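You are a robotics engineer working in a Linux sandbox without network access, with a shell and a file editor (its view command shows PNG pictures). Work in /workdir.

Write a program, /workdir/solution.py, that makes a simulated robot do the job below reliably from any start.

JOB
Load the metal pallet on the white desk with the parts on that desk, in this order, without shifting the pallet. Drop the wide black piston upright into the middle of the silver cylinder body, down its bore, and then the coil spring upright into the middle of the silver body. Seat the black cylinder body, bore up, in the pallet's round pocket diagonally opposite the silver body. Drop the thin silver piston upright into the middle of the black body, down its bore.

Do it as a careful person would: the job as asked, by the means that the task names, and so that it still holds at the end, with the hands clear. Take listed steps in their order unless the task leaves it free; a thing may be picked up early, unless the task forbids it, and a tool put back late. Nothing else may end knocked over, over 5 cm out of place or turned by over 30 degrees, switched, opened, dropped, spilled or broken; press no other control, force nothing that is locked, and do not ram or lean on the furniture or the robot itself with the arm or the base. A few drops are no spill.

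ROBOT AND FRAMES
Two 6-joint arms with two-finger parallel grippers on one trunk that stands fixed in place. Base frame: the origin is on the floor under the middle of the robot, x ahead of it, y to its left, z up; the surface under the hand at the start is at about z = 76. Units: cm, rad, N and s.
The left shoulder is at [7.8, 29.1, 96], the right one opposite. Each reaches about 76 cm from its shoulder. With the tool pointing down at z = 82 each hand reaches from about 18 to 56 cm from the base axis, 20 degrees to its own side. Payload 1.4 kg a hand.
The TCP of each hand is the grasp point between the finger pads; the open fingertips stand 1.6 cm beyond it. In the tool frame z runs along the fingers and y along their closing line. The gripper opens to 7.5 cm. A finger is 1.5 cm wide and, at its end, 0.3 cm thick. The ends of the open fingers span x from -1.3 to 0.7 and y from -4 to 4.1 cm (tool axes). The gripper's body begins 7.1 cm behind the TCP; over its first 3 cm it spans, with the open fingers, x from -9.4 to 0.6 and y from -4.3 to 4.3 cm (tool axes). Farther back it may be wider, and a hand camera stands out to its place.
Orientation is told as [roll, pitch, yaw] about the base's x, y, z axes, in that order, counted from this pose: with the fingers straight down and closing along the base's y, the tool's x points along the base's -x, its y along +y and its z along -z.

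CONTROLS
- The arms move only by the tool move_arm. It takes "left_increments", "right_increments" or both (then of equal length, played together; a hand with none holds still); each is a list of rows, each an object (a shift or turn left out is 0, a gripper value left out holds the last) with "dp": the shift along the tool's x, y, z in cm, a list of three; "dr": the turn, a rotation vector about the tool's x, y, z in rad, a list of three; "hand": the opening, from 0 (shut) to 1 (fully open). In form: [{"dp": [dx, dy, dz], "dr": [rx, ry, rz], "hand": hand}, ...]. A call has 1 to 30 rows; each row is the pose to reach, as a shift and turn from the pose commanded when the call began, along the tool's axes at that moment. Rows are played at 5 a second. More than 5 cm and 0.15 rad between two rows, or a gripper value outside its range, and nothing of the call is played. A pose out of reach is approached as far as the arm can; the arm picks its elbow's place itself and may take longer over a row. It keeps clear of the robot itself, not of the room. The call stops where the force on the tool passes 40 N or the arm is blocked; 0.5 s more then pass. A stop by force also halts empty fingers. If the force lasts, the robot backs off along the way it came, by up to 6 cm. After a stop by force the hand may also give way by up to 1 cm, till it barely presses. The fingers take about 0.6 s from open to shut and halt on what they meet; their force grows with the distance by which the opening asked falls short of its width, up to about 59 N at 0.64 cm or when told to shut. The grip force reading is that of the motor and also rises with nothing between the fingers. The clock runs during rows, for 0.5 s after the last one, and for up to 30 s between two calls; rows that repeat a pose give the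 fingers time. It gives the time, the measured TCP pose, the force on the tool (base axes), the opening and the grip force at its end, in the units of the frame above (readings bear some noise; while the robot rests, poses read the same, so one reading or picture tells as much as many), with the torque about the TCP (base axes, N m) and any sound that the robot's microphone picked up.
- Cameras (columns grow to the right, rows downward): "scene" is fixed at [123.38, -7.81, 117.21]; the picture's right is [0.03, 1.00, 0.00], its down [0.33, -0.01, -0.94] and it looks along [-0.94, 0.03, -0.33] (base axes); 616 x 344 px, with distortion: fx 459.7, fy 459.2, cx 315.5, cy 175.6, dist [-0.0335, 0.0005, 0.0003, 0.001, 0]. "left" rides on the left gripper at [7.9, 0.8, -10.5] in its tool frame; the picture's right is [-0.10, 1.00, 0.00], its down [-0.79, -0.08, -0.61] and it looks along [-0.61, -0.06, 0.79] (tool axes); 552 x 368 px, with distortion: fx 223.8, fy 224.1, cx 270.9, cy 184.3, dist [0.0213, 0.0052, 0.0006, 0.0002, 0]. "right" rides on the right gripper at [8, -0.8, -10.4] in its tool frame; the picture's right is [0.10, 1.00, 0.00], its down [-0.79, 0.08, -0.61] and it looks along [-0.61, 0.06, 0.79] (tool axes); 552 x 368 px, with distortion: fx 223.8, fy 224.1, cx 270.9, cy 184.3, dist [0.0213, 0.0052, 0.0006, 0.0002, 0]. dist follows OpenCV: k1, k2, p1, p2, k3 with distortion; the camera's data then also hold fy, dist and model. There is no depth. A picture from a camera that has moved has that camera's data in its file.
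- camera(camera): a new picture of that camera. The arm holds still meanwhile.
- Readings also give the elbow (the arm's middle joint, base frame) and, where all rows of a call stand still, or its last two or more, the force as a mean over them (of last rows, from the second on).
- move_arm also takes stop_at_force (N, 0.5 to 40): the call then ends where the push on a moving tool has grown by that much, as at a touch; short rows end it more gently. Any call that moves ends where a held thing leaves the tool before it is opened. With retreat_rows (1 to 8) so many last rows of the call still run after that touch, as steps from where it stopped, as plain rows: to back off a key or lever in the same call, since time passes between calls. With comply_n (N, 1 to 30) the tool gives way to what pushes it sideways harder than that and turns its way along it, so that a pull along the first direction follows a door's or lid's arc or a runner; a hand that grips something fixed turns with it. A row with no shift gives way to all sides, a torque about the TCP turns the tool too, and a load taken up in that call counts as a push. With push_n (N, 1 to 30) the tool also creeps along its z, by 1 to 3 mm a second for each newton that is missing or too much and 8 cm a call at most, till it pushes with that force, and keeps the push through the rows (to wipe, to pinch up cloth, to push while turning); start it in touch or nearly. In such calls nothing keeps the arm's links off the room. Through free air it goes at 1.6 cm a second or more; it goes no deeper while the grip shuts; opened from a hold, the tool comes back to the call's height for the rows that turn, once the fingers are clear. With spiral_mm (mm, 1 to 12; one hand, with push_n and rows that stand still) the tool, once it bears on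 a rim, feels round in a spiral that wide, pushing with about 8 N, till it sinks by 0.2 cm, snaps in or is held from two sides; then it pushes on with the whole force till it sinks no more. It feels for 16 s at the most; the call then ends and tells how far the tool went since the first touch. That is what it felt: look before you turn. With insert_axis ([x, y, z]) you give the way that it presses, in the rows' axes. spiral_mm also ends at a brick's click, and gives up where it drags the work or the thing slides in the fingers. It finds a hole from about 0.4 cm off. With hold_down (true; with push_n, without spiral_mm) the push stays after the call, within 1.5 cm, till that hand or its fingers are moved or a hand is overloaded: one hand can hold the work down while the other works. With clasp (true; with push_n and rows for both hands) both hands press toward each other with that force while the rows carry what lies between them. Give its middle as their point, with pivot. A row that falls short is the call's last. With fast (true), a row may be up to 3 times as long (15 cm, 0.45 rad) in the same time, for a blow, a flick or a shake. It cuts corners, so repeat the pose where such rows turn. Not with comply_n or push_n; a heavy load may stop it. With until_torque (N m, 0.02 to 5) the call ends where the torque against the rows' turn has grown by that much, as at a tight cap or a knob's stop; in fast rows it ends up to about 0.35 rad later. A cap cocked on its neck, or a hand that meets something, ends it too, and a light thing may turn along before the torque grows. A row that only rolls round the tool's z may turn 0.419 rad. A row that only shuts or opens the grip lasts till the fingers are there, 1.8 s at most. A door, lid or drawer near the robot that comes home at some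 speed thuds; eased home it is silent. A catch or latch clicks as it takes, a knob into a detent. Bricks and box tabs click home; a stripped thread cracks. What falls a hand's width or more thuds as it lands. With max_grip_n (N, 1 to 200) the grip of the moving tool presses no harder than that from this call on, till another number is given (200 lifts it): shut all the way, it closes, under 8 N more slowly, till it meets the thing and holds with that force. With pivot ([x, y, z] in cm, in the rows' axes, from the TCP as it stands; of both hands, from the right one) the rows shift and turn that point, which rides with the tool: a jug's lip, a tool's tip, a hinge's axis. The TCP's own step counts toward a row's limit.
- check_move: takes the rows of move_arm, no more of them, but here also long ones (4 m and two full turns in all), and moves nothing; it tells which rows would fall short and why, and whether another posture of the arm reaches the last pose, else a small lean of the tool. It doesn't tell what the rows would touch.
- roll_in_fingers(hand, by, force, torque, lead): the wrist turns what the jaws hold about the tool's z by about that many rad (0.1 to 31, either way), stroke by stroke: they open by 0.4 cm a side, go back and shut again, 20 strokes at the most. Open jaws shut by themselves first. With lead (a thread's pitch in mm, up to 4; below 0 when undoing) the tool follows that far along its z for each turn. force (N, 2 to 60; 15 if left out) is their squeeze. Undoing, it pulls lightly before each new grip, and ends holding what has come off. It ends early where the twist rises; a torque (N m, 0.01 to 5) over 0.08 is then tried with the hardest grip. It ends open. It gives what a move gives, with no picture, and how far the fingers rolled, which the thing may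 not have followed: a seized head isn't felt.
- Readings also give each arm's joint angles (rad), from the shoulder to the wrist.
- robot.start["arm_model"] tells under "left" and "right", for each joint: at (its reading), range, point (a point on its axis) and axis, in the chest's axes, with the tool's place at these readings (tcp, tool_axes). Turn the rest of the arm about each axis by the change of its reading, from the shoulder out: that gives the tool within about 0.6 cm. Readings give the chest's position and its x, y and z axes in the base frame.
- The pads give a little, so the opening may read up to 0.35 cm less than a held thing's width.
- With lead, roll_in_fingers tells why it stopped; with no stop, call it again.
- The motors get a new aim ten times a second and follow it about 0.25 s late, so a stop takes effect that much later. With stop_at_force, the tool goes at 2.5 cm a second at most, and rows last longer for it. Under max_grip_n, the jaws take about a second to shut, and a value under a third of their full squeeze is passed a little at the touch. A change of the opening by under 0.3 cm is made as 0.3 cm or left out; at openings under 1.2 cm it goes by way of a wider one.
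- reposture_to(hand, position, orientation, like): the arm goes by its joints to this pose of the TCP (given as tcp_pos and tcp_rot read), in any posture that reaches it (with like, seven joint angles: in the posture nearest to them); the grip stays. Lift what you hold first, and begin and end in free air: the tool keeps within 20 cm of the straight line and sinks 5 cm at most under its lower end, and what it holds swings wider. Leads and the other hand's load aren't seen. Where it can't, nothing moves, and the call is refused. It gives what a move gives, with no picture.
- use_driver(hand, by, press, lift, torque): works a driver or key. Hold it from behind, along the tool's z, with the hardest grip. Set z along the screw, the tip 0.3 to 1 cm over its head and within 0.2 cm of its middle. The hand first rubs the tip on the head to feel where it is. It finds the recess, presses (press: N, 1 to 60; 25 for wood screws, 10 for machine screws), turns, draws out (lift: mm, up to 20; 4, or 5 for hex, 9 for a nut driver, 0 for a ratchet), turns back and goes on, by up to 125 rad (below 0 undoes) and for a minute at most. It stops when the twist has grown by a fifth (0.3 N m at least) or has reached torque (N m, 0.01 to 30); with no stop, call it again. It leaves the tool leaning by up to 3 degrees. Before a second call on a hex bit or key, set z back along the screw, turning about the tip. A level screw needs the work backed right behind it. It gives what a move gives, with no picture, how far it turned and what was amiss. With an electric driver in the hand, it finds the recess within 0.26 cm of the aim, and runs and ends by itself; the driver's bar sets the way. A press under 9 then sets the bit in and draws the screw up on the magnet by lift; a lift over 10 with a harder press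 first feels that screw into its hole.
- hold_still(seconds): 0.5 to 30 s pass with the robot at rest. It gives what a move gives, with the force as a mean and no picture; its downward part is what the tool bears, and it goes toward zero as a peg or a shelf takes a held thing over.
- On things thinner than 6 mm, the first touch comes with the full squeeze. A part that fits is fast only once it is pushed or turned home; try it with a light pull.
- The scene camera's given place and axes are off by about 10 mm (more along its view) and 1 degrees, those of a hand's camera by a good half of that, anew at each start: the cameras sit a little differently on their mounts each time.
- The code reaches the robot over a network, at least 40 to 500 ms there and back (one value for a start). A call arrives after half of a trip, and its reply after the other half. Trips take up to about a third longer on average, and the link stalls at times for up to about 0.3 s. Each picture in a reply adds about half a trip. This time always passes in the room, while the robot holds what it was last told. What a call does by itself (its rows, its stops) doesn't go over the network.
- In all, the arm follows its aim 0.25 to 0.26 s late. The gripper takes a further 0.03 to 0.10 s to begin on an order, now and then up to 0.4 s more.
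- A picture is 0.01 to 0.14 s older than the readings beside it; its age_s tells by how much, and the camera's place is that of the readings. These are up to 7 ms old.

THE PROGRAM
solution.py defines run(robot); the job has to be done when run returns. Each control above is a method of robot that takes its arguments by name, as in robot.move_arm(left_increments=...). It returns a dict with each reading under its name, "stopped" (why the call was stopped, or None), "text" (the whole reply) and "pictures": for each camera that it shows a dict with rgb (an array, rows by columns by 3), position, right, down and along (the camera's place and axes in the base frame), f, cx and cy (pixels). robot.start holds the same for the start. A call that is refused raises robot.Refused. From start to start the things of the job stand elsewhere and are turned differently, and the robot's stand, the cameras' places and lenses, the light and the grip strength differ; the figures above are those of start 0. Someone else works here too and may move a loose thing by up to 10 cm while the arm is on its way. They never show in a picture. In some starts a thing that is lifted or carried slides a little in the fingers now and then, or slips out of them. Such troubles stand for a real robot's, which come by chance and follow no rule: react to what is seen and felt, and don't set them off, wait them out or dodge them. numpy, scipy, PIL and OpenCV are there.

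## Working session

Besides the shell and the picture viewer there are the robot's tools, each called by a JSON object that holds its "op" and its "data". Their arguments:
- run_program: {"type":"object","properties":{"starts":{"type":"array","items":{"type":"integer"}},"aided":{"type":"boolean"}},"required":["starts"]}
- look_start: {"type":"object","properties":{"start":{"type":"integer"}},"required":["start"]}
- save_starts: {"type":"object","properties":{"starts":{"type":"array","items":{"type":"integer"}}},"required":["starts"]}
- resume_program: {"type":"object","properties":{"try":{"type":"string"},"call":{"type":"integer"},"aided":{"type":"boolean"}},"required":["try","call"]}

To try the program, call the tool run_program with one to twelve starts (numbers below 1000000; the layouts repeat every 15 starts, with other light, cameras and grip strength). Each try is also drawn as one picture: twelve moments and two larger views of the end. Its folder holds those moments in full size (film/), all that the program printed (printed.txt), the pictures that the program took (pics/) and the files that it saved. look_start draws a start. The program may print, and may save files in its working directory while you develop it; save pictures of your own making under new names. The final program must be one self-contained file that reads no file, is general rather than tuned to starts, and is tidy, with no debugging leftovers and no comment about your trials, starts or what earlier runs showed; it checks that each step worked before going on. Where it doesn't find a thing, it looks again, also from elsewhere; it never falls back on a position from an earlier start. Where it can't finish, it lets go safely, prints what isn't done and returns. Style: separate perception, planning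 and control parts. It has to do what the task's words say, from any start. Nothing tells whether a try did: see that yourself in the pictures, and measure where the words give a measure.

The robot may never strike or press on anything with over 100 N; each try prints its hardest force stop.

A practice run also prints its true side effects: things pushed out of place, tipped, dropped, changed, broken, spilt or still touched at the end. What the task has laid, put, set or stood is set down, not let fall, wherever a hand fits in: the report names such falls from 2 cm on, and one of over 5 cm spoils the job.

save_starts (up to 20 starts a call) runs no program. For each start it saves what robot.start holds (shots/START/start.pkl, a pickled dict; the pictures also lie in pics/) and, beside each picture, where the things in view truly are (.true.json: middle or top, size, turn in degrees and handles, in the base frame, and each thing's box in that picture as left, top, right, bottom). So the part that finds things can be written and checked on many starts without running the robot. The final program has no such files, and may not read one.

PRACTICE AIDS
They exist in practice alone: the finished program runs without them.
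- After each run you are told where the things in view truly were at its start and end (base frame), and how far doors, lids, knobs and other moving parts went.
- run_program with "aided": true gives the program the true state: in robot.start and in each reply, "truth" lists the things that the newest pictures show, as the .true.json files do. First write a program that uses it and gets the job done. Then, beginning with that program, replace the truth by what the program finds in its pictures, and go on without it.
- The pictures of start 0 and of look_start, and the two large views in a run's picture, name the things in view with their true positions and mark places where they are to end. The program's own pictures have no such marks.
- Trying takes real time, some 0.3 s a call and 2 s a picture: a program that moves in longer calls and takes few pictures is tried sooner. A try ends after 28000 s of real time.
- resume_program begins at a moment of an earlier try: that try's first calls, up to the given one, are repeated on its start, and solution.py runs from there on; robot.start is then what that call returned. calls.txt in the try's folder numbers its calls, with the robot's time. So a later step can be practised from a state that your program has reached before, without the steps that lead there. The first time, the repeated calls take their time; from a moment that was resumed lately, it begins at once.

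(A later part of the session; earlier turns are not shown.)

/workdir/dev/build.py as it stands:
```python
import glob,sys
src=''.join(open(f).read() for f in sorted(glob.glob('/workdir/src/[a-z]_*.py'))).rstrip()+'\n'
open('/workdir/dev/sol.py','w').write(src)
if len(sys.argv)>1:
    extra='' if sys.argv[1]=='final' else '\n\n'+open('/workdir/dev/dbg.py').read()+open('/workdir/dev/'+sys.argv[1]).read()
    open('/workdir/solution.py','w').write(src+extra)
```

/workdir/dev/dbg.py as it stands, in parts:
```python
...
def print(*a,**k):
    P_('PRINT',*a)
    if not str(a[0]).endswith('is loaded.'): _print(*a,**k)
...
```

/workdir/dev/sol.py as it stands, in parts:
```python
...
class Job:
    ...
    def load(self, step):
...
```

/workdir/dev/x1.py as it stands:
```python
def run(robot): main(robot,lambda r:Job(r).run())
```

{"op": "run_program", "data": {"starts": [100,101,102,103,104,105,106,107,108,109,110,111]}}

```text
start 100: the program ran to its end; ended at 285 s after 147 calls; force stops 0; side effects: none; picture: runs/022_start100/film.png
truly, at the start (base frame, cm): wide piston middle [55.3, 12.9, 77.0], turned 57.0 degrees; wide-bore cylinder body middle [56.0, -4.7, 80.7], turned 135.0 degrees; coil spring middle [46.7, -4.9, 76.7], turned -177.0 degrees; narrow-bore cylinder body middle [60.7, 17.0, 77.1], turned -174.0 degrees; pallet 04 front right pocket top [59.4, 8.1, 79.4], turned 135.0 degrees; thin piston middle [48.3, 8.6, 77.0], turned -97.0 degrees; workpiece pallet middle [57.7, 1.7, 78.0], turned 135.0 degrees; network plug middle [58.6, -23.8, 77.4], turned -139.0 degrees; laptop middle [44.7, -38.7, 77.2], turned -139.0 degrees
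truly, at the end (base frame, cm): wide piston middle [55.9, -4.7, 80.8], turned 36.0 degrees; wide-bore cylinder body middle [56.0, -4.8, 80.7], turned 136.0 degrees; coil spring middle [55.9, -4.8, 80.9], turned 177.0 degrees; narrow-bore cylinder body middle [59.4, 8.2, 80.6], turned 171.0 degrees; pallet 04 front right pocket top [59.4, 8.1, 79.4], turned 135.0 degrees; thin piston middle [59.5, 8.1, 80.8], turned -81.0 degrees; laptop middle [44.7, -38.7, 77.2], turned -139.0 degrees; enter key middle [40.6, -46.3, 78.5], slid to -0.0 (shut 0.0, open 0.2); network plug middle [58.6, -23.8, 77.4], turned -139.0 degrees; laptop lid middle [56.5, -52.3, 91.0], turned to 112.0 degrees (shut 0.0, open 130.0); workpiece pallet middle [57.7, 1.7, 78.0], turned 135.0 degrees
truly, parts that move: enter key slides from 0 (shut) to 2 (open) mm: -0 at the start, -0 to -0 on the way, -0 at the end; laptop lid turns from 0 (shut) to 130 (open) degrees: 112 at the start, 112 to 112 on the way, 112 at the end
The wide black piston is loaded.
The coil spring is loaded.
The black cylinder body is loaded.
The thin silver piston is loaded.

start 101: the program ran to its end; ended at 287 s after 140 calls; force stops 0; side effects: none; picture: runs/022_start101/film.png
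truly, at the start (base frame, cm): wide piston middle [44.8, -1.3, 77.0], turned 113.0 degrees; wide-bore cylinder body middle [63.0, -4.6, 80.7], turned 135.0 degrees; coil spring middle [51.0, -8.7, 76.7], turned 156.0 degrees; narrow-bore cylinder body middle [51.7, 12.7, 77.1], turned 43.0 degrees; pallet 04 front right pocket top [66.5, 8.2, 79.4], turned 135.0 degrees; thin piston middle [48.5, 6.6, 77.0], turned -47.0 degrees; network plug middle [58.6, -23.8, 77.4], turned -139.0 degrees; laptop middle [44.7, -38.7, 77.2], turned -139.0 degrees; workpiece pallet middle [64.8, 1.8, 78.0], turned 135.0 degrees; enter key middle [40.6, -46.3, 78.5], slid to -0.0 (shut 0.0, open 0.2)
truly, at the end (base frame, cm): wide piston middle [63.0, -4.6, 80.8], turned 103.0 degrees; wide-bore cylinder body middle [63.0, -4.6, 80.7], turned 135.0 degrees; coil spring middle [62.9, -4.7, 80.9], turned 154.0 degrees; narrow-bore cylinder body middle [66.5, 8.3, 80.6], turned 43.0 degrees; pallet 04 front right pocket top [66.5, 8.2, 79.4], turned 135.0 degrees; thin piston middle [66.4, 8.3, 80.8], turned -35.0 degrees; laptop middle [44.7, -38.7, 77.2], turned -139.0 degrees; enter key middle [40.6, -46.3, 78.5], slid to -0.0 (shut 0.0, open 0.2); network plug middle [58.6, -23.8, 77.4], turned -139.0 degrees; laptop lid middle [56.5, -52.3, 91.0], turned to 112.0 degrees (shut 0.0, open 130.0)
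truly, parts that move: enter key slides from 0 (shut) to 2 (open) mm: -0 at the start, -0 to -0 on the way, -0 at the end; laptop lid turns from 0 (shut) to 130 (open) degrees: 112 at the start, 112 to 112 on the way, 112 at the end
The wide black piston is loaded.
The coil spring is loaded.
The black cylinder body is loaded.
The thin silver piston is loaded.

start 102: the program ran to its end; ended at 274 s after 136 calls; force stops 0; side effects: none; picture: runs/022_start102/film.png
truly, at the start (base frame, cm): wide piston middle [46.2, -0.4, 77.0], turned 52.0 degrees; wide-bore cylinder body middle [60.6, -2.2, 80.7], turned 135.0 degrees; coil spring middle [48.5, 3.7, 76.7], turned -99.0 degrees; narrow-bore cylinder body middle [70.9, 16.6, 77.1], turned 50.0 degrees; pallet 04 front right pocket top [64.0, 10.6, 79.4], turned 135.0 degrees; thin piston middle [65.8, 21.5, 77.0], turned 160.0 degrees; laptop middle [48.2, -35.2, 77.2], turned -139.0 degrees; network plug middle [62.1, -20.2, 77.4], turned -139.0 degrees; workpiece pallet middle [62.3, 4.2, 78.0], turned 135.0 degrees; enter key middle [44.2, -42.7, 78.5], slid to -0.0 (shut 0.0, open 0.2)
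truly, at the end (base frame, cm): wide piston middle [60.7, -2.3, 80.8], turned 40.0 degrees; wide-bore cylinder body middle [60.6, -2.3, 80.7], turned 134.0 degrees; coil spring middle [60.8, -2.3, 80.9], turned -109.0 degrees; narrow-bore cylinder body middle [64.0, 10.6, 80.6], turned 54.0 degrees; pallet 04 front right pocket top [64.0, 10.6, 79.4], turned 135.0 degrees; thin piston middle [63.9, 10.6, 80.8], turned 152.0 degrees; laptop middle [48.2, -35.2, 77.2], turned -139.0 degrees; enter key middle [44.2, -42.7, 78.5], slid to -0.0 (shut 0.0, open 0.2); laptop lid middle [60.0, -48.8, 91.0], turned to 112.0 degrees (shut 0.0, open 130.0); network plug middle [62.1, -20.2, 77.4], turned -139.0 degrees; workpiece pallet middle [62.3, 4.2, 78.0], turned 135.0 degrees
truly, parts that move: enter key slides from 0 (shut) to 2 (open) mm: -0 at the start, -0 to -0 on the way, -0 at the end; laptop lid turns from 0 (shut) to 130 (open) degrees: 112 at the start, 112 to 112 on the way, 112 at the end
The wide black piston is loaded.
The coil spring is loaded.
The black cylinder body is loaded.
The thin silver piston is loaded.

start 103: the program ran to its end; ended at 329 s after 152 calls; force stops 0; side effects: none; picture: runs/022_start103/film.png
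truly, at the start (base frame, cm): wide piston middle [39.3, -6.5, 77.0], turned -23.0 degrees; wide-bore cylinder body middle [51.4, -16.2, 80.7], turned 135.0 degrees; coil spring middle [44.3, -6.9, 76.7], turned 144.0 degrees; narrow-bore cylinder body middle [58.2, 9.7, 77.1], turned -69.0 degrees; pallet 04 front right pocket top [54.9, -3.4, 79.4], turned 135.0 degrees; thin piston middle [45.9, 2.3, 77.0], turned 158.0 degrees; workpiece pallet middle [53.2, -9.8, 78.0], turned 135.0 degrees; network plug middle [55.0, -27.3, 77.4], turned -139.0 degrees; laptop middle [41.2, -42.3, 77.2], turned -139.0 degrees; enter key middle [37.1, -49.8, 78.5], slid to -0.0 (shut 0.0, open 0.2)
truly, at the end (base frame, cm): wide piston middle [51.4, -16.1, 80.8], turned -54.0 degrees; wide-bore cylinder body middle [51.4, -16.1, 80.7], turned 139.0 degrees; coil spring middle [51.4, -16.1, 80.9], turned 130.0 degrees; narrow-bore cylinder body middle [54.8, -3.4, 80.6], turned -76.0 degrees; pallet 04 front right pocket top [54.9, -3.4, 79.4], turned 135.0 degrees; thin piston middle [54.8, -3.4, 80.8], turned 144.0 degrees; laptop middle [41.2, -42.3, 77.2], turned -139.0 degrees; network plug middle [55.0, -27.3, 77.4], turned -139.0 degrees; enter key middle [37.1, -49.8, 78.5], slid to -0.0 (shut 0.0, open 0.2); workpiece pallet middle [53.2, -9.8, 78.0], turned 135.0 degrees; laptop lid middle [52.9, -55.8, 91.0], turned to 112.0 degrees (shut 0.0, open 130.0)
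truly, parts that move: enter key slides from 0 (shut) to 2 (open) mm: -0 at the start, -0 to -0 on the way, -0 at the end; laptop lid turns from 0 (shut) to 130 (open) degrees: 112 at the start, 112 to 112 on the way, 112 at the end
The wide black piston is loaded.
Trying again: the coil spring isn't where it was.
The coil spring is loaded.
The black cylinder body is loaded.
The thin silver piston is loaded.

start 104: the program ran to its end; ended at 318 s after 153 calls; force stops 0; side effects: none; picture: runs/022_start104/film.png
truly, at the start (base frame, cm): wide piston middle [45.7, 6.9, 77.0], turned 116.0 degrees; wide-bore cylinder body middle [60.1, -7.5, 80.7], turned 135.0 degrees; coil spring middle [49.2, 0.3, 76.7], turned 107.0 degrees; narrow-bore cylinder body middle [68.4, 21.8, 77.1], turned 149.0 degrees; pallet 04 front right pocket top [63.5, 5.3, 79.4], turned 135.0 degrees; thin piston middle [57.7, 18.2, 77.0], turned -138.0 degrees; workpiece pallet middle [61.8, -1.1, 78.0], turned 135.0 degrees; laptop middle [48.2, -35.2, 77.2], turned -139.0 degrees
truly, at the end (base frame, cm): wide piston middle [59.9, -7.5, 80.8], turned 96.0 degrees; wide-bore cylinder body middle [60.0, -7.6, 80.7], turned 134.0 degrees; coil spring middle [60.0, -7.6, 80.9], turned 114.0 degrees; narrow-bore cylinder body middle [63.5, 5.3, 80.6], turned 134.0 degrees; pallet 04 front right pocket top [63.5, 5.3, 79.4], turned 135.0 degrees; thin piston middle [63.5, 5.3, 80.8], turned -145.0 degrees; laptop middle [48.2, -35.2, 77.2], turned -139.0 degrees; enter key middle [44.2, -42.7, 78.5], slid to -0.0 (shut 0.0, open 0.2); laptop lid middle [60.0, -48.8, 91.0], turned to 112.0 degrees (shut 0.0, open 130.0); network plug middle [62.1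, -20.2, 77.4], turned -139.0 degrees; workpiece pallet middle [61.8, -1.1, 78.0], turned 135.0 degrees
truly, parts that move: enter key slides from 0 (shut) to 2 (open) mm: -0 at the start, -0 to -0 on the way, -0 at the end; laptop lid turns from 0 (shut) to 130 (open) degrees: 112 at the start, 112 to 112 on the way, 112 at the end
The wide black piston is loaded.
Trying again: the coil spring isn't between the fingers.
The coil spring is loaded.
The black cylinder body is loaded.
The thin silver piston is loaded.

start 105: the program ran to its end; ended at 273 s after 143 calls; force stops 0; side effects: none; picture: runs/022_start105/film.png
truly, at the start (base frame, cm): wide piston middle [41.9, -1.3, 77.0], turned -115.0 degrees; wide-bore cylinder body middle [56.0, -4.8, 80.7], turned 135.0 degrees; coil spring middle [47.4, 8.3, 76.7], turned 86.0 degrees; narrow-bore cylinder body middle [64.3, 21.2, 77.1], turned 5.0 degrees; pallet 04 front right pocket top [59.5, 8.0, 79.4], turned 135.0 degrees; thin piston middle [60.9, 15.6, 77.0], turned -168.0 degrees; workpiece pallet middle [57.8, 1.6, 78.0], turned 135.0 degrees; network plug middle [58.6, -23.8, 77.4], turned -139.0 degrees; laptop middle [44.7, -38.7, 77.2], turned -139.0 degrees; enter key middle [40.6, -46.3, 78.5], slid to -0.0 (shut 0.0, open 0.2)
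truly, at the end (base frame, cm): wide piston middle [55.9, -4.8, 80.8], turned -126.0 degrees; wide-bore cylinder body middle [56.0, -4.8, 80.7], turned 139.0 degrees; coil spring middle [55.9, -4.9, 80.9], turned 70.0 degrees; narrow-bore cylinder body middle [59.4, 8.0, 80.6], turned -2.0 degrees; pallet 04 front right pocket top [59.5, 8.0, 79.4], turned 135.0 degrees; thin piston middle [59.5, 8.0, 80.8], turned -170.0 degrees; laptop middle [44.7, -38.7, 77.2], turned -139.0 degrees; enter key middle [40.6, -46.3, 78.5], slid to -0.0 (shut 0.0, open 0.2); network plug middle [58.6, -23.8, 77.4], turned -139.0 degrees; laptop lid middle [56.5, -52.3, 91.0], turned to 112.0 degrees (shut 0.0, open 130.0); workpiece pallet middle [57.8, 1.6, 78.0], turned 135.0 degrees
truly, parts that move: enter key slides from 0 (shut) to 2 (open) mm: -0 at the start, -0 to -0 on the way, -0 at the end; laptop lid turns from 0 (shut) to 130 (open) degrees: 112 at the start, 112 to 112 on the way, 112 at the end
The wide black piston is loaded.
The coil spring is loaded.
The black cylinder body is loaded.
The thin silver piston is loaded.

start 106: the program ran to its end; ended at 266 s after 138 calls; force stops 0; side effects: none; picture: runs/022_start106/film.png
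truly, at the start (base frame, cm): wide piston middle [58.5, -3.1, 77.0], turned 90.0 degrees; wide-bore cylinder body middle [65.4, -21.2, 80.7], turned 135.0 degrees; coil spring middle [60.1, -7.6, 76.7], turned -56.0 degrees; narrow-bore cylinder body middle [67.7, 2.0, 77.1], turned 26.0 degrees; pallet 04 front right pocket top [68.9, -8.4, 79.4], turned 135.0 degrees; thin piston middle [63.4, -5.4, 77.0], turned 41.0 degrees; laptop middle [41.2, -42.3, 77.2], turned -139.0 degrees; network plug middle [55.0, -27.3, 77.4], turned -139.0 degrees; enter key middle [37.1, -49.8, 78.5], slid to -0.0 (shut 0.0, open 0.2)
truly, at the end (base frame, cm): wide piston middle [65.3, -21.2, 80.8], turned 80.0 degrees; wide-bore cylinder body middle [65.4, -21.2, 80.7], turned 142.0 degrees; coil spring middle [65.3, -21.3, 80.9], turned -70.0 degrees; narrow-bore cylinder body middle [68.9, -8.5, 80.6], turned 17.0 degrees; pallet 04 front right pocket top [68.9, -8.5, 79.4], turned 135.0 degrees; thin piston middle [68.8, -8.5, 80.8], turned 34.0 degrees; laptop middle [41.2, -42.3, 77.2], turned -139.0 degrees; network plug middle [55.0, -27.3, 77.4], turned -139.0 degrees; enter key middle [37.1, -49.8, 78.5], slid to -0.0 (shut 0.0, open 0.2); laptop lid middle [52.9, -55.8, 91.0], turned to 112.0 degrees (shut 0.0, open 130.0); workpiece pallet middle [67.2, -14.9, 78.0], turned 135.0 degrees
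truly, parts that move: enter key slides from 0 (shut) to 2 (open) mm: -0 at the start, -0 to -0 on the way, -0 at the end; laptop lid turns from 0 (shut) to 130 (open) degrees: 112 at the start, 112 to 112 on the way, 112 at the end
The wide black piston is loaded.
The coil spring is loaded.
The black cylinder body is loaded.
The thin silver piston is loaded.

start 107: the program ran to its end; ended at 301 s after 148 calls; force stops 0; side effects: none; picture: runs/022_start107/film.png
truly, at the start (base frame, cm): wide piston middle [48.2, -9.5, 77.0], turned -86.0 degrees; wide-bore cylinder body middle [61.6, -10.4, 80.7], turned 135.0 degrees; coil spring middle [56.6, -13.0, 76.7], turned -137.0 degrees; narrow-bore cylinder body middle [65.1, 20.1, 77.1], turned -157.0 degrees; pallet 04 front right pocket top [65.1, 2.4, 79.4], turned 135.0 degrees; thin piston middle [43.4, 3.5, 77.0], turned -95.0 degrees; laptop middle [44.7, -38.7, 77.2], turned -139.0 degrees; network plug middle [58.6, -23.8, 77.4], turned -139.0 degrees; workpiece pallet middle [63.4, -4.0, 78.0], turned 135.0 degrees; enter key middle [40.6, -46.3, 78.5], slid to -0.0 (shut 0.0, open 0.2)
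truly, at the end (base frame, cm): wide piston middle [61.5, -10.4, 80.8], turned -91.0 degrees; wide-bore cylinder body middle [61.6, -10.4, 80.7], turned 136.0 degrees; narrow-bore cylinder body middle [65.1, 2.5, 80.6], turned -170.0 degrees; pallet 04 front right pocket top [65.1, 2.4, 79.4], turned 135.0 degrees; thin piston middle [65.0, 2.5, 80.8], turned -90.0 degrees; laptop middle [44.7, -38.7, 77.2], turned -139.0 degrees; enter key middle [40.6, -46.3, 78.5], slid to -0.0 (shut 0.0, open 0.2); network plug middle [58.6, -23.8, 77.4], turned -139.0 degrees; laptop lid middle [56.5, -52.3, 91.0], turned to 112.0 degrees (shut 0.0, open 130.0); workpiece pallet middle [63.3, -4.0, 78.0], turned 135.0 degrees
truly, parts that move: enter key slides from 0 (shut) to 2 (open) mm: -0 at the start, -0 to -0 on the way, -0 at the end; laptop lid turns from 0 (shut) to 130 (open) degrees: 112 at the start, 112 to 112 on the way, 112 at the end
The wide black piston is loaded.
Trying again: the coil spring isn't where it was.
The coil spring is loaded.
The black cylinder body is loaded.
The thin silver piston is loaded.

start 108: the program ran to its end; ended at 269 s after 139 calls; force stops 0; side effects: none; picture: runs/022_start108/film.png
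truly, at the start (base frame, cm): wide piston middle [53.0, 10.5, 77.0], turned 14.0 degrees; wide-bore cylinder body middle [64.8, -2.8, 80.7], turned 135.0 degrees; coil spring middle [44.6, 2.3, 76.7], turned 39.0 degrees; narrow-bore cylinder body middle [63.8, 21.2, 77.1], turned -102.0 degrees; pallet 04 front right pocket top [68.3, 10.0, 79.4], turned 135.0 degrees; thin piston middle [65.9, 14.8, 77.0], turned 122.0 degrees; network plug middle [58.6, -23.8, 77.4], turned -139.0 degrees; laptop middle [44.7, -38.7, 77.2], turned -139.0 degrees; workpiece pallet middle [66.5, 3.6, 78.0], turned 135.0 degrees
truly, at the end (base frame, cm): wide piston middle [64.7, -2.8, 80.8], turned -13.0 degrees; wide-bore cylinder body middle [64.7, -2.8, 80.7], turned 137.0 degrees; narrow-bore cylinder body middle [68.2, 10.0, 80.6], turned -110.0 degrees; pallet 04 front right pocket top [68.3, 10.0, 79.4], turned 135.0 degrees; thin piston middle [68.2, 10.0, 80.8], turned 140.0 degrees; laptop middle [44.7, -38.7, 77.2], turned -139.0 degrees; enter key middle [40.6, -46.3, 78.5], slid to -0.0 (shut 0.0, open 0.2); network plug middle [58.6, -23.8, 77.4], turned -139.0 degrees; laptop lid middle [56.5, -52.3, 91.0], turned to 112.0 degrees (shut 0.0, open 130.0)
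truly, parts that move: enter key slides from 0 (shut) to 2 (open) mm: -0 at the start, -0 to -0 on the way, -0 at the end; laptop lid turns from 0 (shut) to 130 (open) degrees: 112 at the start, 112 to 112 on the way, 112 at the end
The wide black piston is loaded.
The coil spring is loaded.
The black cylinder body is loaded.
The thin silver piston is loaded.

start 109: the program ran to its end; ended at 281 s after 139 calls; force stops 0; side effects: none; picture: runs/022_start109/film.png
truly, at the start (base frame, cm): wide piston middle [41.2, 2.5, 77.0], turned 174.0 degrees; wide-bore cylinder body middle [62.3, -5.3, 80.7], turned 135.0 degrees; coil spring middle [45.8, -5.7, 76.7], turned 162.0 degrees; narrow-bore cylinder body middle [72.6, 12.8, 77.1], turned -8.0 degrees; pallet 04 front right pocket top [65.8, 7.5, 79.4], turned 135.0 degrees; thin piston middle [59.5, 9.2, 77.0], turned 47.0 degrees; laptop middle [44.7, -38.7, 77.2], turned -139.0 degrees; network plug middle [58.6, -23.8, 77.4], turned -139.0 degrees; enter key middle [40.6, -46.3, 78.5], slid to -0.0 (shut 0.0, open 0.2); workpiece pallet middle [64.1, 1.1, 78.0], turned 135.0 degrees
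truly, at the end (base frame, cm): wide piston middle [62.2, -5.3, 80.8], turned 158.0 degrees; wide-bore cylinder body middle [62.3, -5.2, 80.7], turned 136.0 degrees; coil spring middle [62.3, -5.3, 80.9], turned 154.0 degrees; narrow-bore cylinder body middle [65.7, 7.6, 80.6], turned 13.0 degrees; pallet 04 front right pocket top [65.8, 7.5, 79.4], turned 135.0 degrees; thin piston middle [65.7, 7.5, 80.8], turned 45.0 degrees; laptop middle [44.7, -38.7, 77.2], turned -139.0 degrees; enter key middle [40.6, -46.3, 78.5], slid to -0.0 (shut 0.0, open 0.2); network plug middle [58.6, -23.8, 77.4], turned -139.0 degrees; laptop lid middle [56.5, -52.3, 91.0], turned to 112.0 degrees (shut 0.0, open 130.0); workpiece pallet middle [64.1, 1.1, 78.0], turned 135.0 degrees
truly, parts that move: enter key slides from 0 (shut) to 2 (open) mm: -0 at the start, -0 to -0 on the way, -0 at the end; laptop lid turns from 0 (shut) to 130 (open) degrees: 112 at the start, 112 to 112 on the way, 112 at the end
The wide black piston is loaded.
The coil spring is loaded.
The black cylinder body is loaded.
The thin silver piston is loaded.

start 110: the program ran to its end; ended at 346 s after 178 calls; force stops 0; side effects: none; picture: runs/022_start110/film.png
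truly, at the start (base frame, cm): wide piston middle [48.9, 3.4, 77.0], turned -74.0 degrees; wide-bore cylinder body middle [52.3, -15.3, 80.7], turned 135.0 degrees; coil spring middle [36.9, -6.2, 76.7], turned -111.0 degrees; narrow-bore cylinder body middle [56.1, 12.5, 77.1], turned 17.0 degrees; pallet 04 front right pocket top [55.8, -2.5, 79.4], turned 135.0 degrees; thin piston middle [61.0, 4.0, 77.0], turned -153.0 degrees; workpiece pallet middle [54.0, -8.9, 78.0], turned 135.0 degrees; network plug middle [55.0, -27.3, 77.4], turned -139.0 degrees; laptop middle [41.2, -42.3, 77.2], turned -139.0 degrees
truly, at the end (base frame, cm): wide piston middle [52.1, -15.2, 80.8], turned -95.0 degrees; wide-bore cylinder body middle [52.2, -15.3, 80.7], turned 140.0 degrees; coil spring middle [52.1, -15.4, 80.9], turned -131.0 degrees; narrow-bore cylinder body middle [55.7, -2.5, 80.6], turned 7.0 degrees; pallet 04 front right pocket top [55.7, -2.5, 79.4], turned 135.0 degrees; thin piston middle [55.7, -2.5, 80.8], turned -162.0 degrees; laptop middle [41.2, -42.3, 77.2], turned -139.0 degrees; network plug middle [55.0, -27.3, 77.4], turned -139.0 degrees; enter key middle [37.1, -49.8, 78.5], slid to -0.0 (shut 0.0, open 0.2); workpiece pallet middle [54.0, -8.9, 78.0], turned 135.0 degrees; laptop lid middle [52.9, -55.8, 91.0], turned to 112.0 degrees (shut 0.0, open 130.0)
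truly, parts that move: enter key slides from 0 (shut) to 2 (open) mm: -0 at the start, -0 to -0 on the way, -0 at the end; laptop lid turns from 0 (shut) to 130 (open) degrees: 112 at the start, 112 to 112 on the way, 112 at the end
Trying again: the wide black piston isn't where it was.
The wide black piston is loaded.
The coil spring isn't seen in its bore, but was felt in and lies nowhere else.
The coil spring is loaded.
The black cylinder body is loaded.
The thin silver piston is loaded.

start 111: the program ran to its end; ended at 378 s after 184 calls; force stops 0; side effects: none; picture: runs/022_start111/film.png
truly, at the start (base frame, cm): wide piston middle [47.7, -11.9, 77.0], turned 0.0 degrees; wide-bore cylinder body middle [67.6, -23.4, 80.7], turned 135.0 degrees; coil spring middle [49.5, -8.9, 76.7], turned 132.0 degrees; narrow-bore cylinder body middle [62.9, -5.4, 77.1], turned -28.0 degrees; pallet 04 front right pocket top [71.1, -10.6, 79.4], turned 135.0 degrees; thin piston middle [58.8, 3.7, 77.0], turned 60.0 degrees; laptop middle [41.2, -42.3, 77.2], turned -139.0 degrees; network plug middle [55.0, -27.3, 77.4], turned -139.0 degrees; enter key middle [37.1, -49.8, 78.5], slid to -0.0 (shut 0.0, open 0.2); laptop lid middle [52.9, -55.8, 91.0], turned to 112.0 degrees (shut 0.0, open 130.0); workpiece pallet middle [69.4, -17.0, 78.0], turned 135.0 degrees
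truly, at the end (base frame, cm): wide piston middle [67.5, -23.3, 80.8], turned -35.0 degrees; wide-bore cylinder body middle [67.6, -23.4, 80.7], turned 137.0 degrees; coil spring middle [67.5, -23.3, 80.9], turned 104.0 degrees; narrow-bore cylinder body middle [71.0, -10.6, 80.6], turned -35.0 degrees; pallet 04 front right pocket top [71.1, -10.6, 79.4], turned 135.0 degrees; thin piston middle [71.3, -10.6, 81.2], turned 70.0 degrees; laptop middle [41.2, -42.3, 77.2], turned -139.0 degrees; network plug middle [55.0, -27.3, 77.4], turned -139.0 degrees; enter key middle [37.1, -49.8, 78.5], slid to -0.0 (shut 0.0, open 0.2); laptop lid middle [52.9, -55.8, 91.0], turned to 112.0 degrees (shut 0.0, open 130.0); workpiece pallet middle [69.4, -17.0, 78.0], turned 135.0 degrees
truly, parts that move: enter key slides from 0 (shut) to 2 (open) mm: -0 at the start, -0 to -0 on the way, -0 at the end; laptop lid turns from 0 (shut) to 130 (open) degrees: 112 at the start, 112 to 112 on the way, 112 at the end
Trying again: the wide black piston isn't where it was.
The wide black piston is loaded.
The coil spring is loaded.
The black cylinder body is loaded.
The thin silver piston isn't seen in its bore, but was felt in and lies nowhere else.
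The thin silver piston is loaded.
```

```bash
cd /workdir/runs; ls 022_start111 022_start111/film | head -30; ls 022_start111/pics | grep png | tail -42 | tr '\n' ' '; tail -62 022_start111/calls.txt | cut -c1-150 | head -36
```

```text
022_start111:
calls.txt
film
film.png
pics
printed.txt
solution.py

022_start111/film:
00_0s.png
01_14s.png
02_36s.png
03_86s.png
04_105s.png
05_139s.png
06_157s.png
07_186s.png
08_220s.png
09_272s.png
10_306s.png
11_378s.png
076_right.png 078_right.png 081_right.png 083_right.png 085_right.png 098_right.png 101_right.png 102_scene.png 105_right.png 107_right.png 109_right.png 111_right.png 113_right.png 116_right.png 118_right.png 129_right.png 131_right.png 132_scene.png 134_right.png 137_right.png 139_right.png 141_right.png 143_right.png 145_right.png 148_right.png 160_right.png 177_right.png 179_right.png 180_scene.png 182_right.png 185_right.png 187_right.png 190_right.png 192_right.png 194_right.png 196_right.png 200_left.png 202_left.png 204_left.png 206_left.png 210_right.png 212_right.png 123 255.7 s camera
124 257.4 s move_arm
125 257.6 s camera
126 260.1 s move_arm
127 262.4 s move_arm
128 264.7 s move_arm
129 267.0 s move_arm
130 269.2 s move_arm
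131 271.5 s move_arm
132 273.8 s move_arm
133 274.9 s move_arm
134 276.1 s move_arm
135 277.8 s move_arm
136 278.0 s camera
137 279.3 s move_arm
138 281.5 s move_arm
139 283.8 s move_arm
140 286.2 s move_arm
141 288.4 s move_arm
142 290.7 s move_arm
143 293.0 s move_arm
144 294.1 s move_arm
145 295.5 s move_arm
146 296.6 s move_arm
147 298.5 s move_arm
148 299.9 s move_arm
149 301.8 s move_arm
150 303.9 s move_arm
151 304.0 s camera
152 305.8 s move_arm
153 305.9 s camera
154 306.2 s camera
155 310.7 s move_arm
156 310.9 s camera
157 314.8 s move_arm
158 316.6 s move_arm
```

```bash
cd /workdir/runs/022_start111; python - <<'E'
import cv2,json,numpy as np
tiles=[]
for n in ('129_right','160_right','177_right','179_right','180_scene','212_right'):
    im=cv2.imread(f'pics/{n}.png'); J=json.load(open(f'pics/{n}.json'))
    R=np.array([J['right'],J['down'],J['along']]); p=R@(np.array([71.1,-10.6,81.5])-J['position']); c=(p[:2]/p[2]*J['f']+[J['cx'],J['cy']]).astype(int)
    im=cv2.copyMakeBorder(im,60,60,60,60,0)[c[1]:c[1]+120,c[0]:c[0]+120]
    if 'scene' not in n: im=im[::-1,::-1]
    im=cv2.resize(np.ascontiguousarray(im),None,fx=3.5,fy=3.5,interpolation=cv2.INTER_CUBIC); cv2.putText(im,n,(3,14),0,.5,(0,255,255)); tiles.append(im)
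cv2.imwrite('/workdir/view/s111.png',np.vstack([np.hstack(tiles[:3]),np.hstack(tiles[3:])]))
E
```

```text
(no output)
```

View /workdir/view/s111.png

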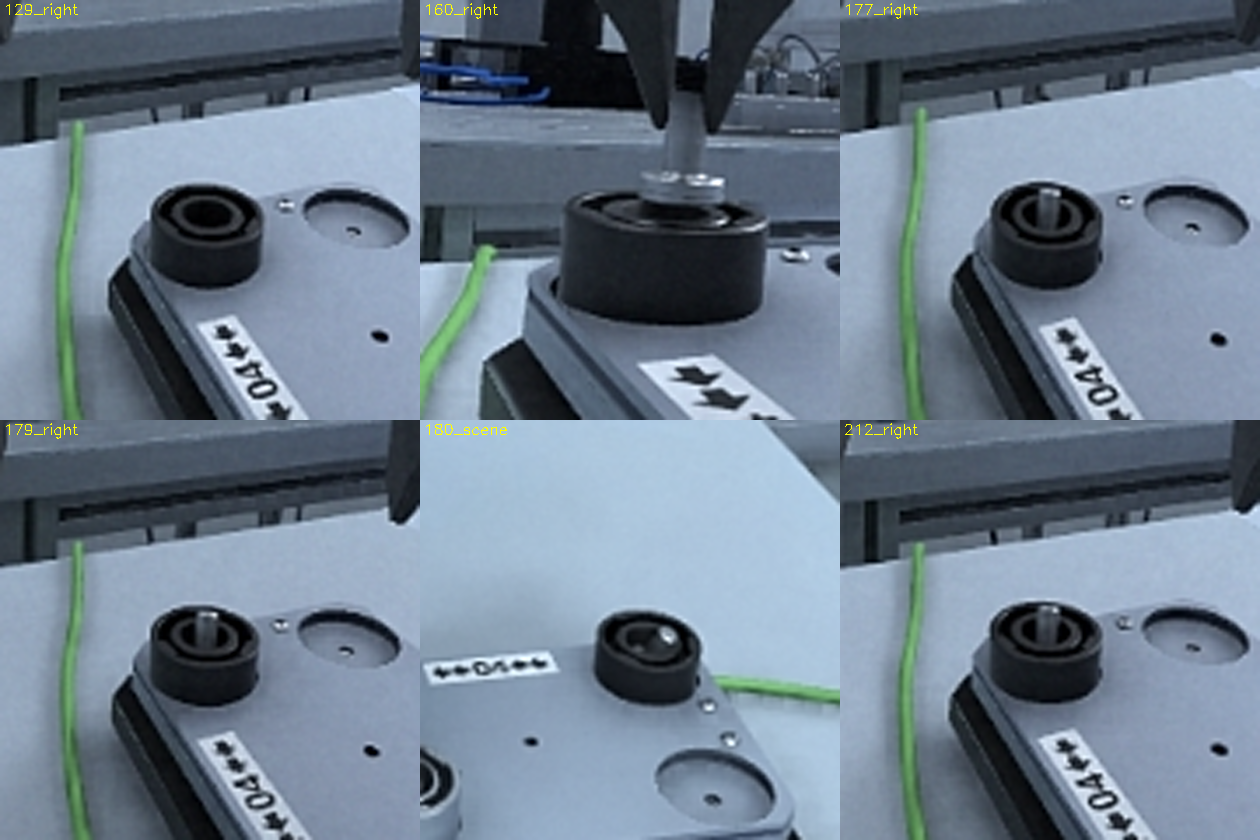

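```bash
cd /workdir/dev; cp ../solution.py sol_v4_final.py; cp -r ../src src_v4; python build.py x1.py
```

```text
(no output)
```

{"op": "run_program", "data": {"starts": [111,104,110], "aided": true}}

```text
start 111: the program ran to its end; ended at 273 s after 140 calls; force stops 0; side effects: none; picture: runs/023_start111/film.png
truly, at the start (base frame, cm): wide piston middle [47.7, -11.9, 77.0], turned 0.0 degrees; wide-bore cylinder body middle [67.6, -23.4, 80.7], turned 135.0 degrees; coil spring middle [49.5, -8.9, 76.7], turned 132.0 degrees; narrow-bore cylinder body middle [62.9, -5.4, 77.1], turned -28.0 degrees; pallet 04 front right pocket top [71.1, -10.6, 79.4], turned 135.0 degrees; thin piston middle [58.8, 3.7, 77.0], turned 60.0 degrees; laptop middle [41.2, -42.3, 77.2], turned -139.0 degrees; network plug middle [55.0, -27.3, 77.4], turned -139.0 degrees; enter key middle [37.1, -49.8, 78.5], slid to -0.0 (shut 0.0, open 0.2); laptop lid middle [52.9, -55.8, 91.0], turned to 112.0 degrees (shut 0.0, open 130.0); workpiece pallet middle [69.4, -17.0, 78.0], turned 135.0 degrees
truly, at the end (base frame, cm): wide piston middle [67.5, -23.5, 80.8], turned -22.0 degrees; wide-bore cylinder body middle [67.6, -23.4, 80.7], turned 133.0 degrees; coil spring middle [67.6, -23.5, 80.9], turned 105.0 degrees; narrow-bore cylinder body middle [71.0, -10.7, 80.6], turned -34.0 degrees; pallet 04 front right pocket top [71.1, -10.6, 79.4], turned 135.0 degrees; thin piston middle [71.0, -10.8, 80.8], turned 47.0 degrees; laptop middle [41.2, -42.3, 77.2], turned -139.0 degrees; network plug middle [55.0, -27.3, 77.4], turned -139.0 degrees; enter key middle [37.1, -49.8, 78.5], slid to -0.0 (shut 0.0, open 0.2); laptop lid middle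 [52.9, -55.8, 91.0], turned to 112.0 degrees (shut 0.0, open 130.0); workpiece pallet middle [69.4, -17.0, 78.0], turned 135.0 degrees
truly, parts that move: enter key slides from 0 (shut) to 2 (open) mm: -0 at the start, -0 to -0 on the way, -0 at the end; laptop lid turns from 0 (shut) to 130 (open) degrees: 112 at the start, 112 to 112 on the way, 112 at the end

start 104: the program ran to its end; ended at 294 s after 139 calls; force stops 0; side effects: none; picture: runs/023_start104/film.png
truly, at the start (base frame, cm): wide piston middle [45.7, 6.9, 77.0], turned 116.0 degrees; wide-bore cylinder body middle [60.1, -7.5, 80.7], turned 135.0 degrees; coil spring middle [49.2, 0.3, 76.7], turned 107.0 degrees; narrow-bore cylinder body middle [68.4, 21.8, 77.1], turned 149.0 degrees; pallet 04 front right pocket top [63.5, 5.3, 79.4], turned 135.0 degrees; thin piston middle [57.7, 18.2, 77.0], turned -138.0 degrees; workpiece pallet middle [61.8, -1.1, 78.0], turned 135.0 degrees; laptop middle [48.2, -35.2, 77.2], turned -139.0 degrees
truly, at the end (base frame, cm): wide piston middle [60.0, -7.5, 80.8], turned 100.0 degrees; wide-bore cylinder body middle [60.0, -7.5, 80.7], turned 130.0 degrees; coil spring middle [60.0, -7.6, 80.9], turned 95.0 degrees; narrow-bore cylinder body middle [63.4, 5.3, 80.6], turned 134.0 degrees; pallet 04 front right pocket top [63.5, 5.3, 79.4], turned 135.0 degrees; thin piston middle [63.4, 5.4, 80.8], turned -148.0 degrees; laptop middle [48.2, -35.2, 77.2], turned -139.0 degrees; enter key middle [44.2, -42.7, 78.5], slid to -0.0 (shut 0.0, open 0.2); laptop lid middle [60.0, -48.8, 91.0], turned to 112.0 degrees (shut 0.0, open 130.0); network plug middle [62.1, -20.2, 77.4], turned -139.0 degrees; workpiece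 pallet middle [61.8, -1.1, 78.0], turned 135.0 degrees
truly, parts that move: enter key slides from 0 (shut) to 2 (open) mm: -0 at the start, -0 to -0 on the way, -0 at the end; laptop lid turns from 0 (shut) to 130 (open) degrees: 112 at the start, 112 to 112 on the way, 112 at the end

start 110: the program ran to its end; ended at 270 s after 143 calls; force stops 0; side effects: none; picture: runs/023_start110/film.png
truly, at the start (base frame, cm): wide piston middle [48.9, 3.4, 77.0], turned -74.0 degrees; wide-bore cylinder body middle [52.3, -15.3, 80.7], turned 135.0 degrees; coil spring middle [36.9, -6.2, 76.7], turned -111.0 degrees; narrow-bore cylinder body middle [56.1, 12.5, 77.1], turned 17.0 degrees; pallet 04 front right pocket top [55.8, -2.5, 79.4], turned 135.0 degrees; thin piston middle [61.0, 4.0, 77.0], turned -153.0 degrees; workpiece pallet middle [54.0, -8.9, 78.0], turned 135.0 degrees; network plug middle [55.0, -27.3, 77.4], turned -139.0 degrees; laptop middle [41.2, -42.3, 77.2], turned -139.0 degrees
truly, at the end (base frame, cm): wide piston middle [52.2, -15.3, 80.8], turned -93.0 degrees; wide-bore cylinder body middle [52.2, -15.3, 80.7], turned 143.0 degrees; coil spring middle [52.3, -15.3, 80.9], turned -129.0 degrees; narrow-bore cylinder body middle [55.7, -2.5, 80.6], turned 9.0 degrees; pallet 04 front right pocket top [55.7, -2.5, 79.4], turned 135.0 degrees; thin piston middle [55.7, -2.4, 80.8], turned -158.0 degrees; laptop middle [41.2, -42.3, 77.2], turned -139.0 degrees; network plug middle [55.0, -27.3, 77.4], turned -139.0 degrees; enter key middle [37.1, -49.8, 78.5], slid to -0.0 (shut 0.0, open 0.2); workpiece pallet middle [54.0, -8.9, 78.0], turned 135.0 degrees; laptop lid middle [52.9, -55.8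, 91.0], turned to 112.0 degrees (shut 0.0, open 130.0)
truly, parts that move: enter key slides from 0 (shut) to 2 (open) mm: -0 at the start, -0 to -0 on the way, -0 at the end; laptop lid turns from 0 (shut) to 130 (open) degrees: 112 at the start, 112 to 112 on the way, 112 at the end
```

```bash
cd /workdir; cat > solution.py <<'E'
def run(robot):
    s=robot.start
    print({k:v for k,v in s.items() if k.startswith('right_') and ('tcp' in k or 'width' in k or 'grasp' in k)})
    print([(t['name'][:6],t['centre'],t['tilt']) for t in s.get('truth',[]) if t.get('centre',[0])[0]<95 and t['name'][:4] in ('thin','narr')])
    raise SystemExit
E
cd runs/022_start104; cat printed.txt; ls pics | grep png | sed -n 20,45p | tr '\n' ' '; sed -n 52,72p calls.txt | tr '\n' ';'
```

```text
The wide black piston is loaded.
Trying again: the coil spring isn't between the fingers.
The coil spring is loaded.
The black cylinder body is loaded.
The thin silver piston is loaded.
045_right.png 047_right.png 064_right.png 066_right.png 067_scene.png 069_right.png 072_right.png 074_right.png 083_right.png 084_scene.png 086_right.png 088_right.png 091_right.png 094_right.png 096_right.png 099_right.png 101_right.png 114_right.png 118_left.png 119_scene.png 121_left.png 123_left.png 127_left.png 130_left.png 132_left.png 134_left.png 52 132.7 s camera;53 137.8 s move_arm;54 138.1 s camera;55 140.1 s move_arm;56 140.4 s camera;57 143.0 s move_arm;58 143.4 s camera;59 145.0 s move_arm;60 148.7 s move_arm;61 150.3 s move_arm;62 152.6 s move_arm;63 154.3 s move_arm;64 157.3 s move_arm;65 157.7 s camera;66 158.5 s camera;67 163.4 s move_arm;68 163.8 s camera;69 165.7 s move_arm;70 166.1 s camera;71 168.6 s move_arm;72 169.0 s camera;
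```

{"op": "resume_program", "data": {"try": "022_start111", "call": 144, "aided": true}}

```text
start 111: the program ran to its end; ended at 294 s after 0 calls; force stops 0; side effects: piston silver is still touched; picture: runs/024_start111/film.png
truly, at the start (base frame, cm): wide piston middle [47.7, -11.9, 77.0], turned 0.0 degrees; wide-bore cylinder body middle [67.6, -23.4, 80.7], turned 135.0 degrees; coil spring middle [49.5, -8.9, 76.7], turned 132.0 degrees; narrow-bore cylinder body middle [62.9, -5.4, 77.1], turned -28.0 degrees; pallet 04 front right pocket top [71.1, -10.6, 79.4], turned 135.0 degrees; thin piston middle [58.8, 3.7, 77.0], turned 60.0 degrees; laptop middle [41.2, -42.3, 77.2], turned -139.0 degrees; network plug middle [55.0, -27.3, 77.4], turned -139.0 degrees; enter key middle [37.1, -49.8, 78.5], slid to -0.0 (shut 0.0, open 0.2); laptop lid middle [52.9, -55.8, 91.0], turned to 112.0 degrees (shut 0.0, open 130.0); workpiece pallet middle [69.4, -17.0, 78.0], turned 135.0 degrees
truly, at the end (base frame, cm): wide piston middle [67.5, -23.3, 80.8], turned -35.0 degrees; wide-bore cylinder body middle [67.6, -23.4, 80.7], turned 137.0 degrees; coil spring middle [67.5, -23.3, 80.9], turned 104.0 degrees; narrow-bore cylinder body middle [71.0, -10.6, 80.6], turned -35.0 degrees; pallet 04 front right pocket top [71.1, -10.6, 79.4], turned 135.0 degrees; thin piston middle [71.0, -10.7, 81.6], turned 68.0 degrees; workpiece pallet middle [69.4, -17.0, 78.0], turned 135.0 degrees; network cable middle [72.5, -6.7, 75.0]; network plug middle [55.0, -27.3, 77.4], turned -139.0 degrees; work sheet middle [96.2, -32.2, 76.0], its own corners [[114.2, -29.8, 76.0], [99.9, -14.4, 76.0], [78.1, -34.7, 76.0], [92.5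, -50.1, 76.0]], 100% lying open; thin piston middle [108.0, -3.3, 83.1], turned 135.0 degrees; thin piston middle [109.8, -5.0, 83.1], turned 135.0 degrees; thin piston middle [111.6, -6.8, 83.1], turned 135.0 degrees; laptop middle [41.2, -42.3, 77.2], turned -139.0 degrees
truly, parts that move: enter key slides from 0 (shut) to 2 (open) mm: -0 at the start, -0 to -0 on the way, -0 at the end; laptop lid turns from 0 (shut) to 130 (open) degrees: 112 at the start, 112 to 112 on the way, 112 at the end
{'right_tcp_pos': [70.75, -11.23, 82.88], 'right_tcp_rot': [-0.026, -0.866, 0.354], 'right_gripper_width': 0.64, 'right_grasp_force': 46.6}
[('narrow', [71.0, -10.6, 80.6], 0), ('thin p', [71.0, -10.7, 81.6], 3)]
```

{"op": "resume_program", "data": {"try": "022_start111", "call": 146, "aided": true}}

```text
start 111: the program ran to its end; ended at 297 s after 0 calls; force stops 0; side effects: none; picture: runs/025_start111/film.png
truly, at the start (base frame, cm): wide piston middle [47.7, -11.9, 77.0], turned 0.0 degrees; wide-bore cylinder body middle [67.6, -23.4, 80.7], turned 135.0 degrees; coil spring middle [49.5, -8.9, 76.7], turned 132.0 degrees; narrow-bore cylinder body middle [62.9, -5.4, 77.1], turned -28.0 degrees; pallet 04 front right pocket top [71.1, -10.6, 79.4], turned 135.0 degrees; thin piston middle [58.8, 3.7, 77.0], turned 60.0 degrees; laptop middle [41.2, -42.3, 77.2], turned -139.0 degrees; network plug middle [55.0, -27.3, 77.4], turned -139.0 degrees; enter key middle [37.1, -49.8, 78.5], slid to -0.0 (shut 0.0, open 0.2); laptop lid middle [52.9, -55.8, 91.0], turned to 112.0 degrees (shut 0.0, open 130.0); workpiece pallet middle [69.4, -17.0, 78.0], turned 135.0 degrees
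truly, at the end (base frame, cm): wide piston middle [67.5, -23.3, 80.8], turned -35.0 degrees; wide-bore cylinder body middle [67.6, -23.4, 80.7], turned 137.0 degrees; coil spring middle [67.5, -23.3, 80.9], turned 104.0 degrees; narrow-bore cylinder body middle [71.0, -10.6, 80.6], turned -35.0 degrees; pallet 04 front right pocket top [71.1, -10.6, 79.4], turned 135.0 degrees; thin piston middle [71.3, -10.6, 81.2], turned 70.0 degrees; workpiece pallet middle [69.4, -17.0, 78.0], turned 135.0 degrees; network cable middle [72.5, -6.7, 75.0]; network plug middle [55.0, -27.3, 77.4], turned -139.0 degrees; work sheet middle [96.2, -32.2, 76.0], its own corners [[114.2, -29.8, 76.0], [99.9, -14.4, 76.0], [78.1, -34.7, 76.0], [92.5, -50.1, 76.0]], 100% lying open; thin piston middle [111.6, -6.8, 83.1], turned 135.0 degrees; laptop middle [41.2, -42.3, 77.2], turned -139.0 degrees
truly, parts that move: enter key slides from 0 (shut) to 2 (open) mm: -0 at the start, -0 to -0 on the way, -0 at the end; laptop lid turns from 0 (shut) to 130 (open) degrees: 112 at the start, 112 to 112 on the way, 112 at the end
{'right_tcp_pos': [70.7, -11.26, 83.12], 'right_tcp_rot': [-0.026, -0.861, 0.354], 'right_gripper_width': 1.64, 'right_grasp_force': 0.0}
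[('narrow', [71.0, -10.6, 80.6], 0), ('thin p', [71.3, -10.6, 81.2], 25)]
```

```bash
cd /workdir/runs; cat > ../dev/cr.py <<'E'
import cv2,json,numpy as np,glob
def crop(run,n,p,r=45,f=3.2):
    im=cv2.imread(f'/workdir/runs/{run}/pics/{n}.png'); J=json.load(open(f'/workdir/runs/{run}/pics/{n}.json'))
    R=np.array([J['right'],J['down'],J['along']]); q=R@(np.array(p)-J['position']); c=np.clip((q[:2]/q[2]*J['f']+[J['cx'],J['cy']]).astype(int),0,np.array(im.shape[1::-1])-1)
    im=cv2.copyMakeBorder(im,r,r,r,r,0)[c[1]:c[1]+2*r,c[0]:c[0]+2*r]
    if 'scene' not in n: im=im[::-1,::-1]
    im=cv2.resize(np.ascontiguousarray(im),(288,288),interpolation=cv2.INTER_CUBIC); cv2.putText(im,run[9:]+' '+n,(3,14),0,.5,(0,255,255)); return im
def names(run): return [f.split('/')[-1][:-4] for f in sorted(glob.glob(f'/workdir/runs/{run}/pics/*.png'))]
def sheet(t,path,w=4):
    while len(t)%w: t.append(t[0]*0)
    cv2.imwrite(path,np.vstack([np.hstack(t[i:i+w]) for i in range(0,len(t),w)]))
E
cd ../dev; python - <<'E'
from cr import *
for r in ('022_start107','022_start108','022_start110'): print(r,' '.join(n[:5] for n in names(r)[11:]))
sheet([crop('022_start104',n,[49.2,0.3,76.7],130) for n in ('069_right','072_right','074_right','083_right')],'../view/s104.png')
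E
```

```text
022_start107 025_r 028_r 029_s 031_r 034_r 036_r 041_r 044_r 046_r 049_r 064_r 067_r 068_s 070_r 075_r 076_s 078_r 081_r 083_r 086_r 088_r 090_r 093_r 106_r 108_r 109_s 113_l 115_l 117_l 123_l 125_l 127_l 129_l 141_l 143_l 144_s 146_l 149_l 151_l 154_l 156_l 159_l 161_l 173_l 175_l
022_start108 024_r 027_r 028_s 031_r 033_r 035_r 038_r 040_r 043_r 045_r 060_r 062_r 063_s 066_r 068_r 070_r 072_r 075_r 077_r 079_r 091_r 095_l 096_s 098_l 101_l 103_l 106_l 108_l 111_l 113_l 124_l 126_l 127_s 129_l 131_l 134_l 138_l 140_l 142_l 144_l 159_l 161_l
022_start110 025_r 028_r 029_s 031_r 034_r 040_r 041_s 043_r 046_r 049_r 051_r 054_r 056_r 059_r 061_r 074_r 077_r 078_s 080_r 082_r 085_r 088_r 090_r 093_r 095_r 107_r 109_r 110_s 112_r 114_r 117_r 119_r 121_r 124_r 126_r 128_r 131_r 133_r 135_r 138_r 140_r 141_s 144_l 146_l 149_l 153_l 155_l 157_l 160_l 172_l 174_l 175_s 177_l 179_l 181_l 184_l 186_l 189_l 191_l 204_l 206_l
```

View /workdir/view/s104.png

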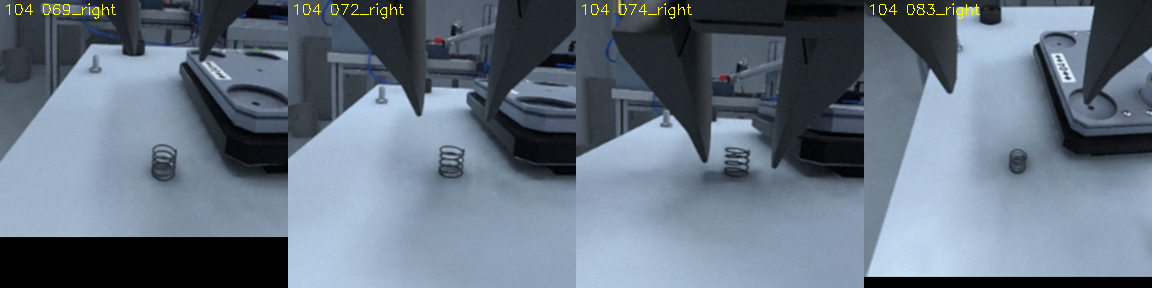

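{"op": "resume_program", "data": {"try": "022_start104", "call": 60, "aided": true}}

```text
start 104: the program ran to its end; ended at 149 s after 0 calls; force stops 0; side effects: none; picture: runs/026_start104/film.png
truly, at the start (base frame, cm): wide piston middle [45.7, 6.9, 77.0], turned 116.0 degrees; wide-bore cylinder body middle [60.1, -7.5, 80.7], turned 135.0 degrees; coil spring middle [49.2, 0.3, 76.7], turned 107.0 degrees; narrow-bore cylinder body middle [68.4, 21.8, 77.1], turned 149.0 degrees; pallet 04 front right pocket top [63.5, 5.3, 79.4], turned 135.0 degrees; thin piston middle [57.7, 18.2, 77.0], turned -138.0 degrees; workpiece pallet middle [61.8, -1.1, 78.0], turned 135.0 degrees; laptop middle [48.2, -35.2, 77.2], turned -139.0 degrees
truly, at the end (base frame, cm): wide piston middle [60.0, -7.5, 80.8], turned 97.0 degrees; wide-bore cylinder body middle [60.0, -7.6, 80.7], turned 132.0 degrees; coil spring middle [48.5, -0.2, 76.7], turned 126.0 degrees; narrow-bore cylinder body middle [68.4, 21.8, 77.1], turned 149.0 degrees; pallet 04 front right pocket top [63.5, 5.3, 79.4], turned 135.0 degrees; thin piston middle [57.7, 18.2, 77.0], turned -138.0 degrees; workpiece pallet middle [61.8, -1.1, 78.0], turned 135.0 degrees; network plug middle [62.1, -20.2, 77.4], turned -139.0 degrees; network cable middle [79.6, 0.3, 75.0]; laptop middle [48.2, -35.2, 77.2], turned -139.0 degrees
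truly, parts that move: enter key slides from 0 (shut) to 2 (open) mm: -0 at the start, -0 to -0 on the way, -0 at the end; laptop lid turns from 0 (shut) to 130 (open) degrees: 112 at the start, 112 to 112 on the way, 112 at the end
{'right_tcp_pos': [49.59, -0.43, 77.51], 'right_tcp_rot': [-0.016, -0.709, 0.623], 'right_gripper_width': 0.0, 'right_grasp_force': 0.1}
[('narrow', [68.4, 21.8, 77.1], 0), ('thin p', [57.7, 18.2, 77.0], 0)]
```

```bash
cd /workdir/dev; python - <<'E'
from cr import *
t=[]
for r,p,ns in (('022_start107',[61.6,-10.4,81.9],('064_right','106_right')),('022_start108',[64.8,-2.8,81.9],('060_right','091_right')),('022_start110',[52.3,-15.3,81.9],('074_right','107_right'))):
    t+=[crop(r,n,p,40) for n in ns]
sheet(t[::2]+t[1::2],'../view/b.png',3)
E
```

```text
(no output)
```

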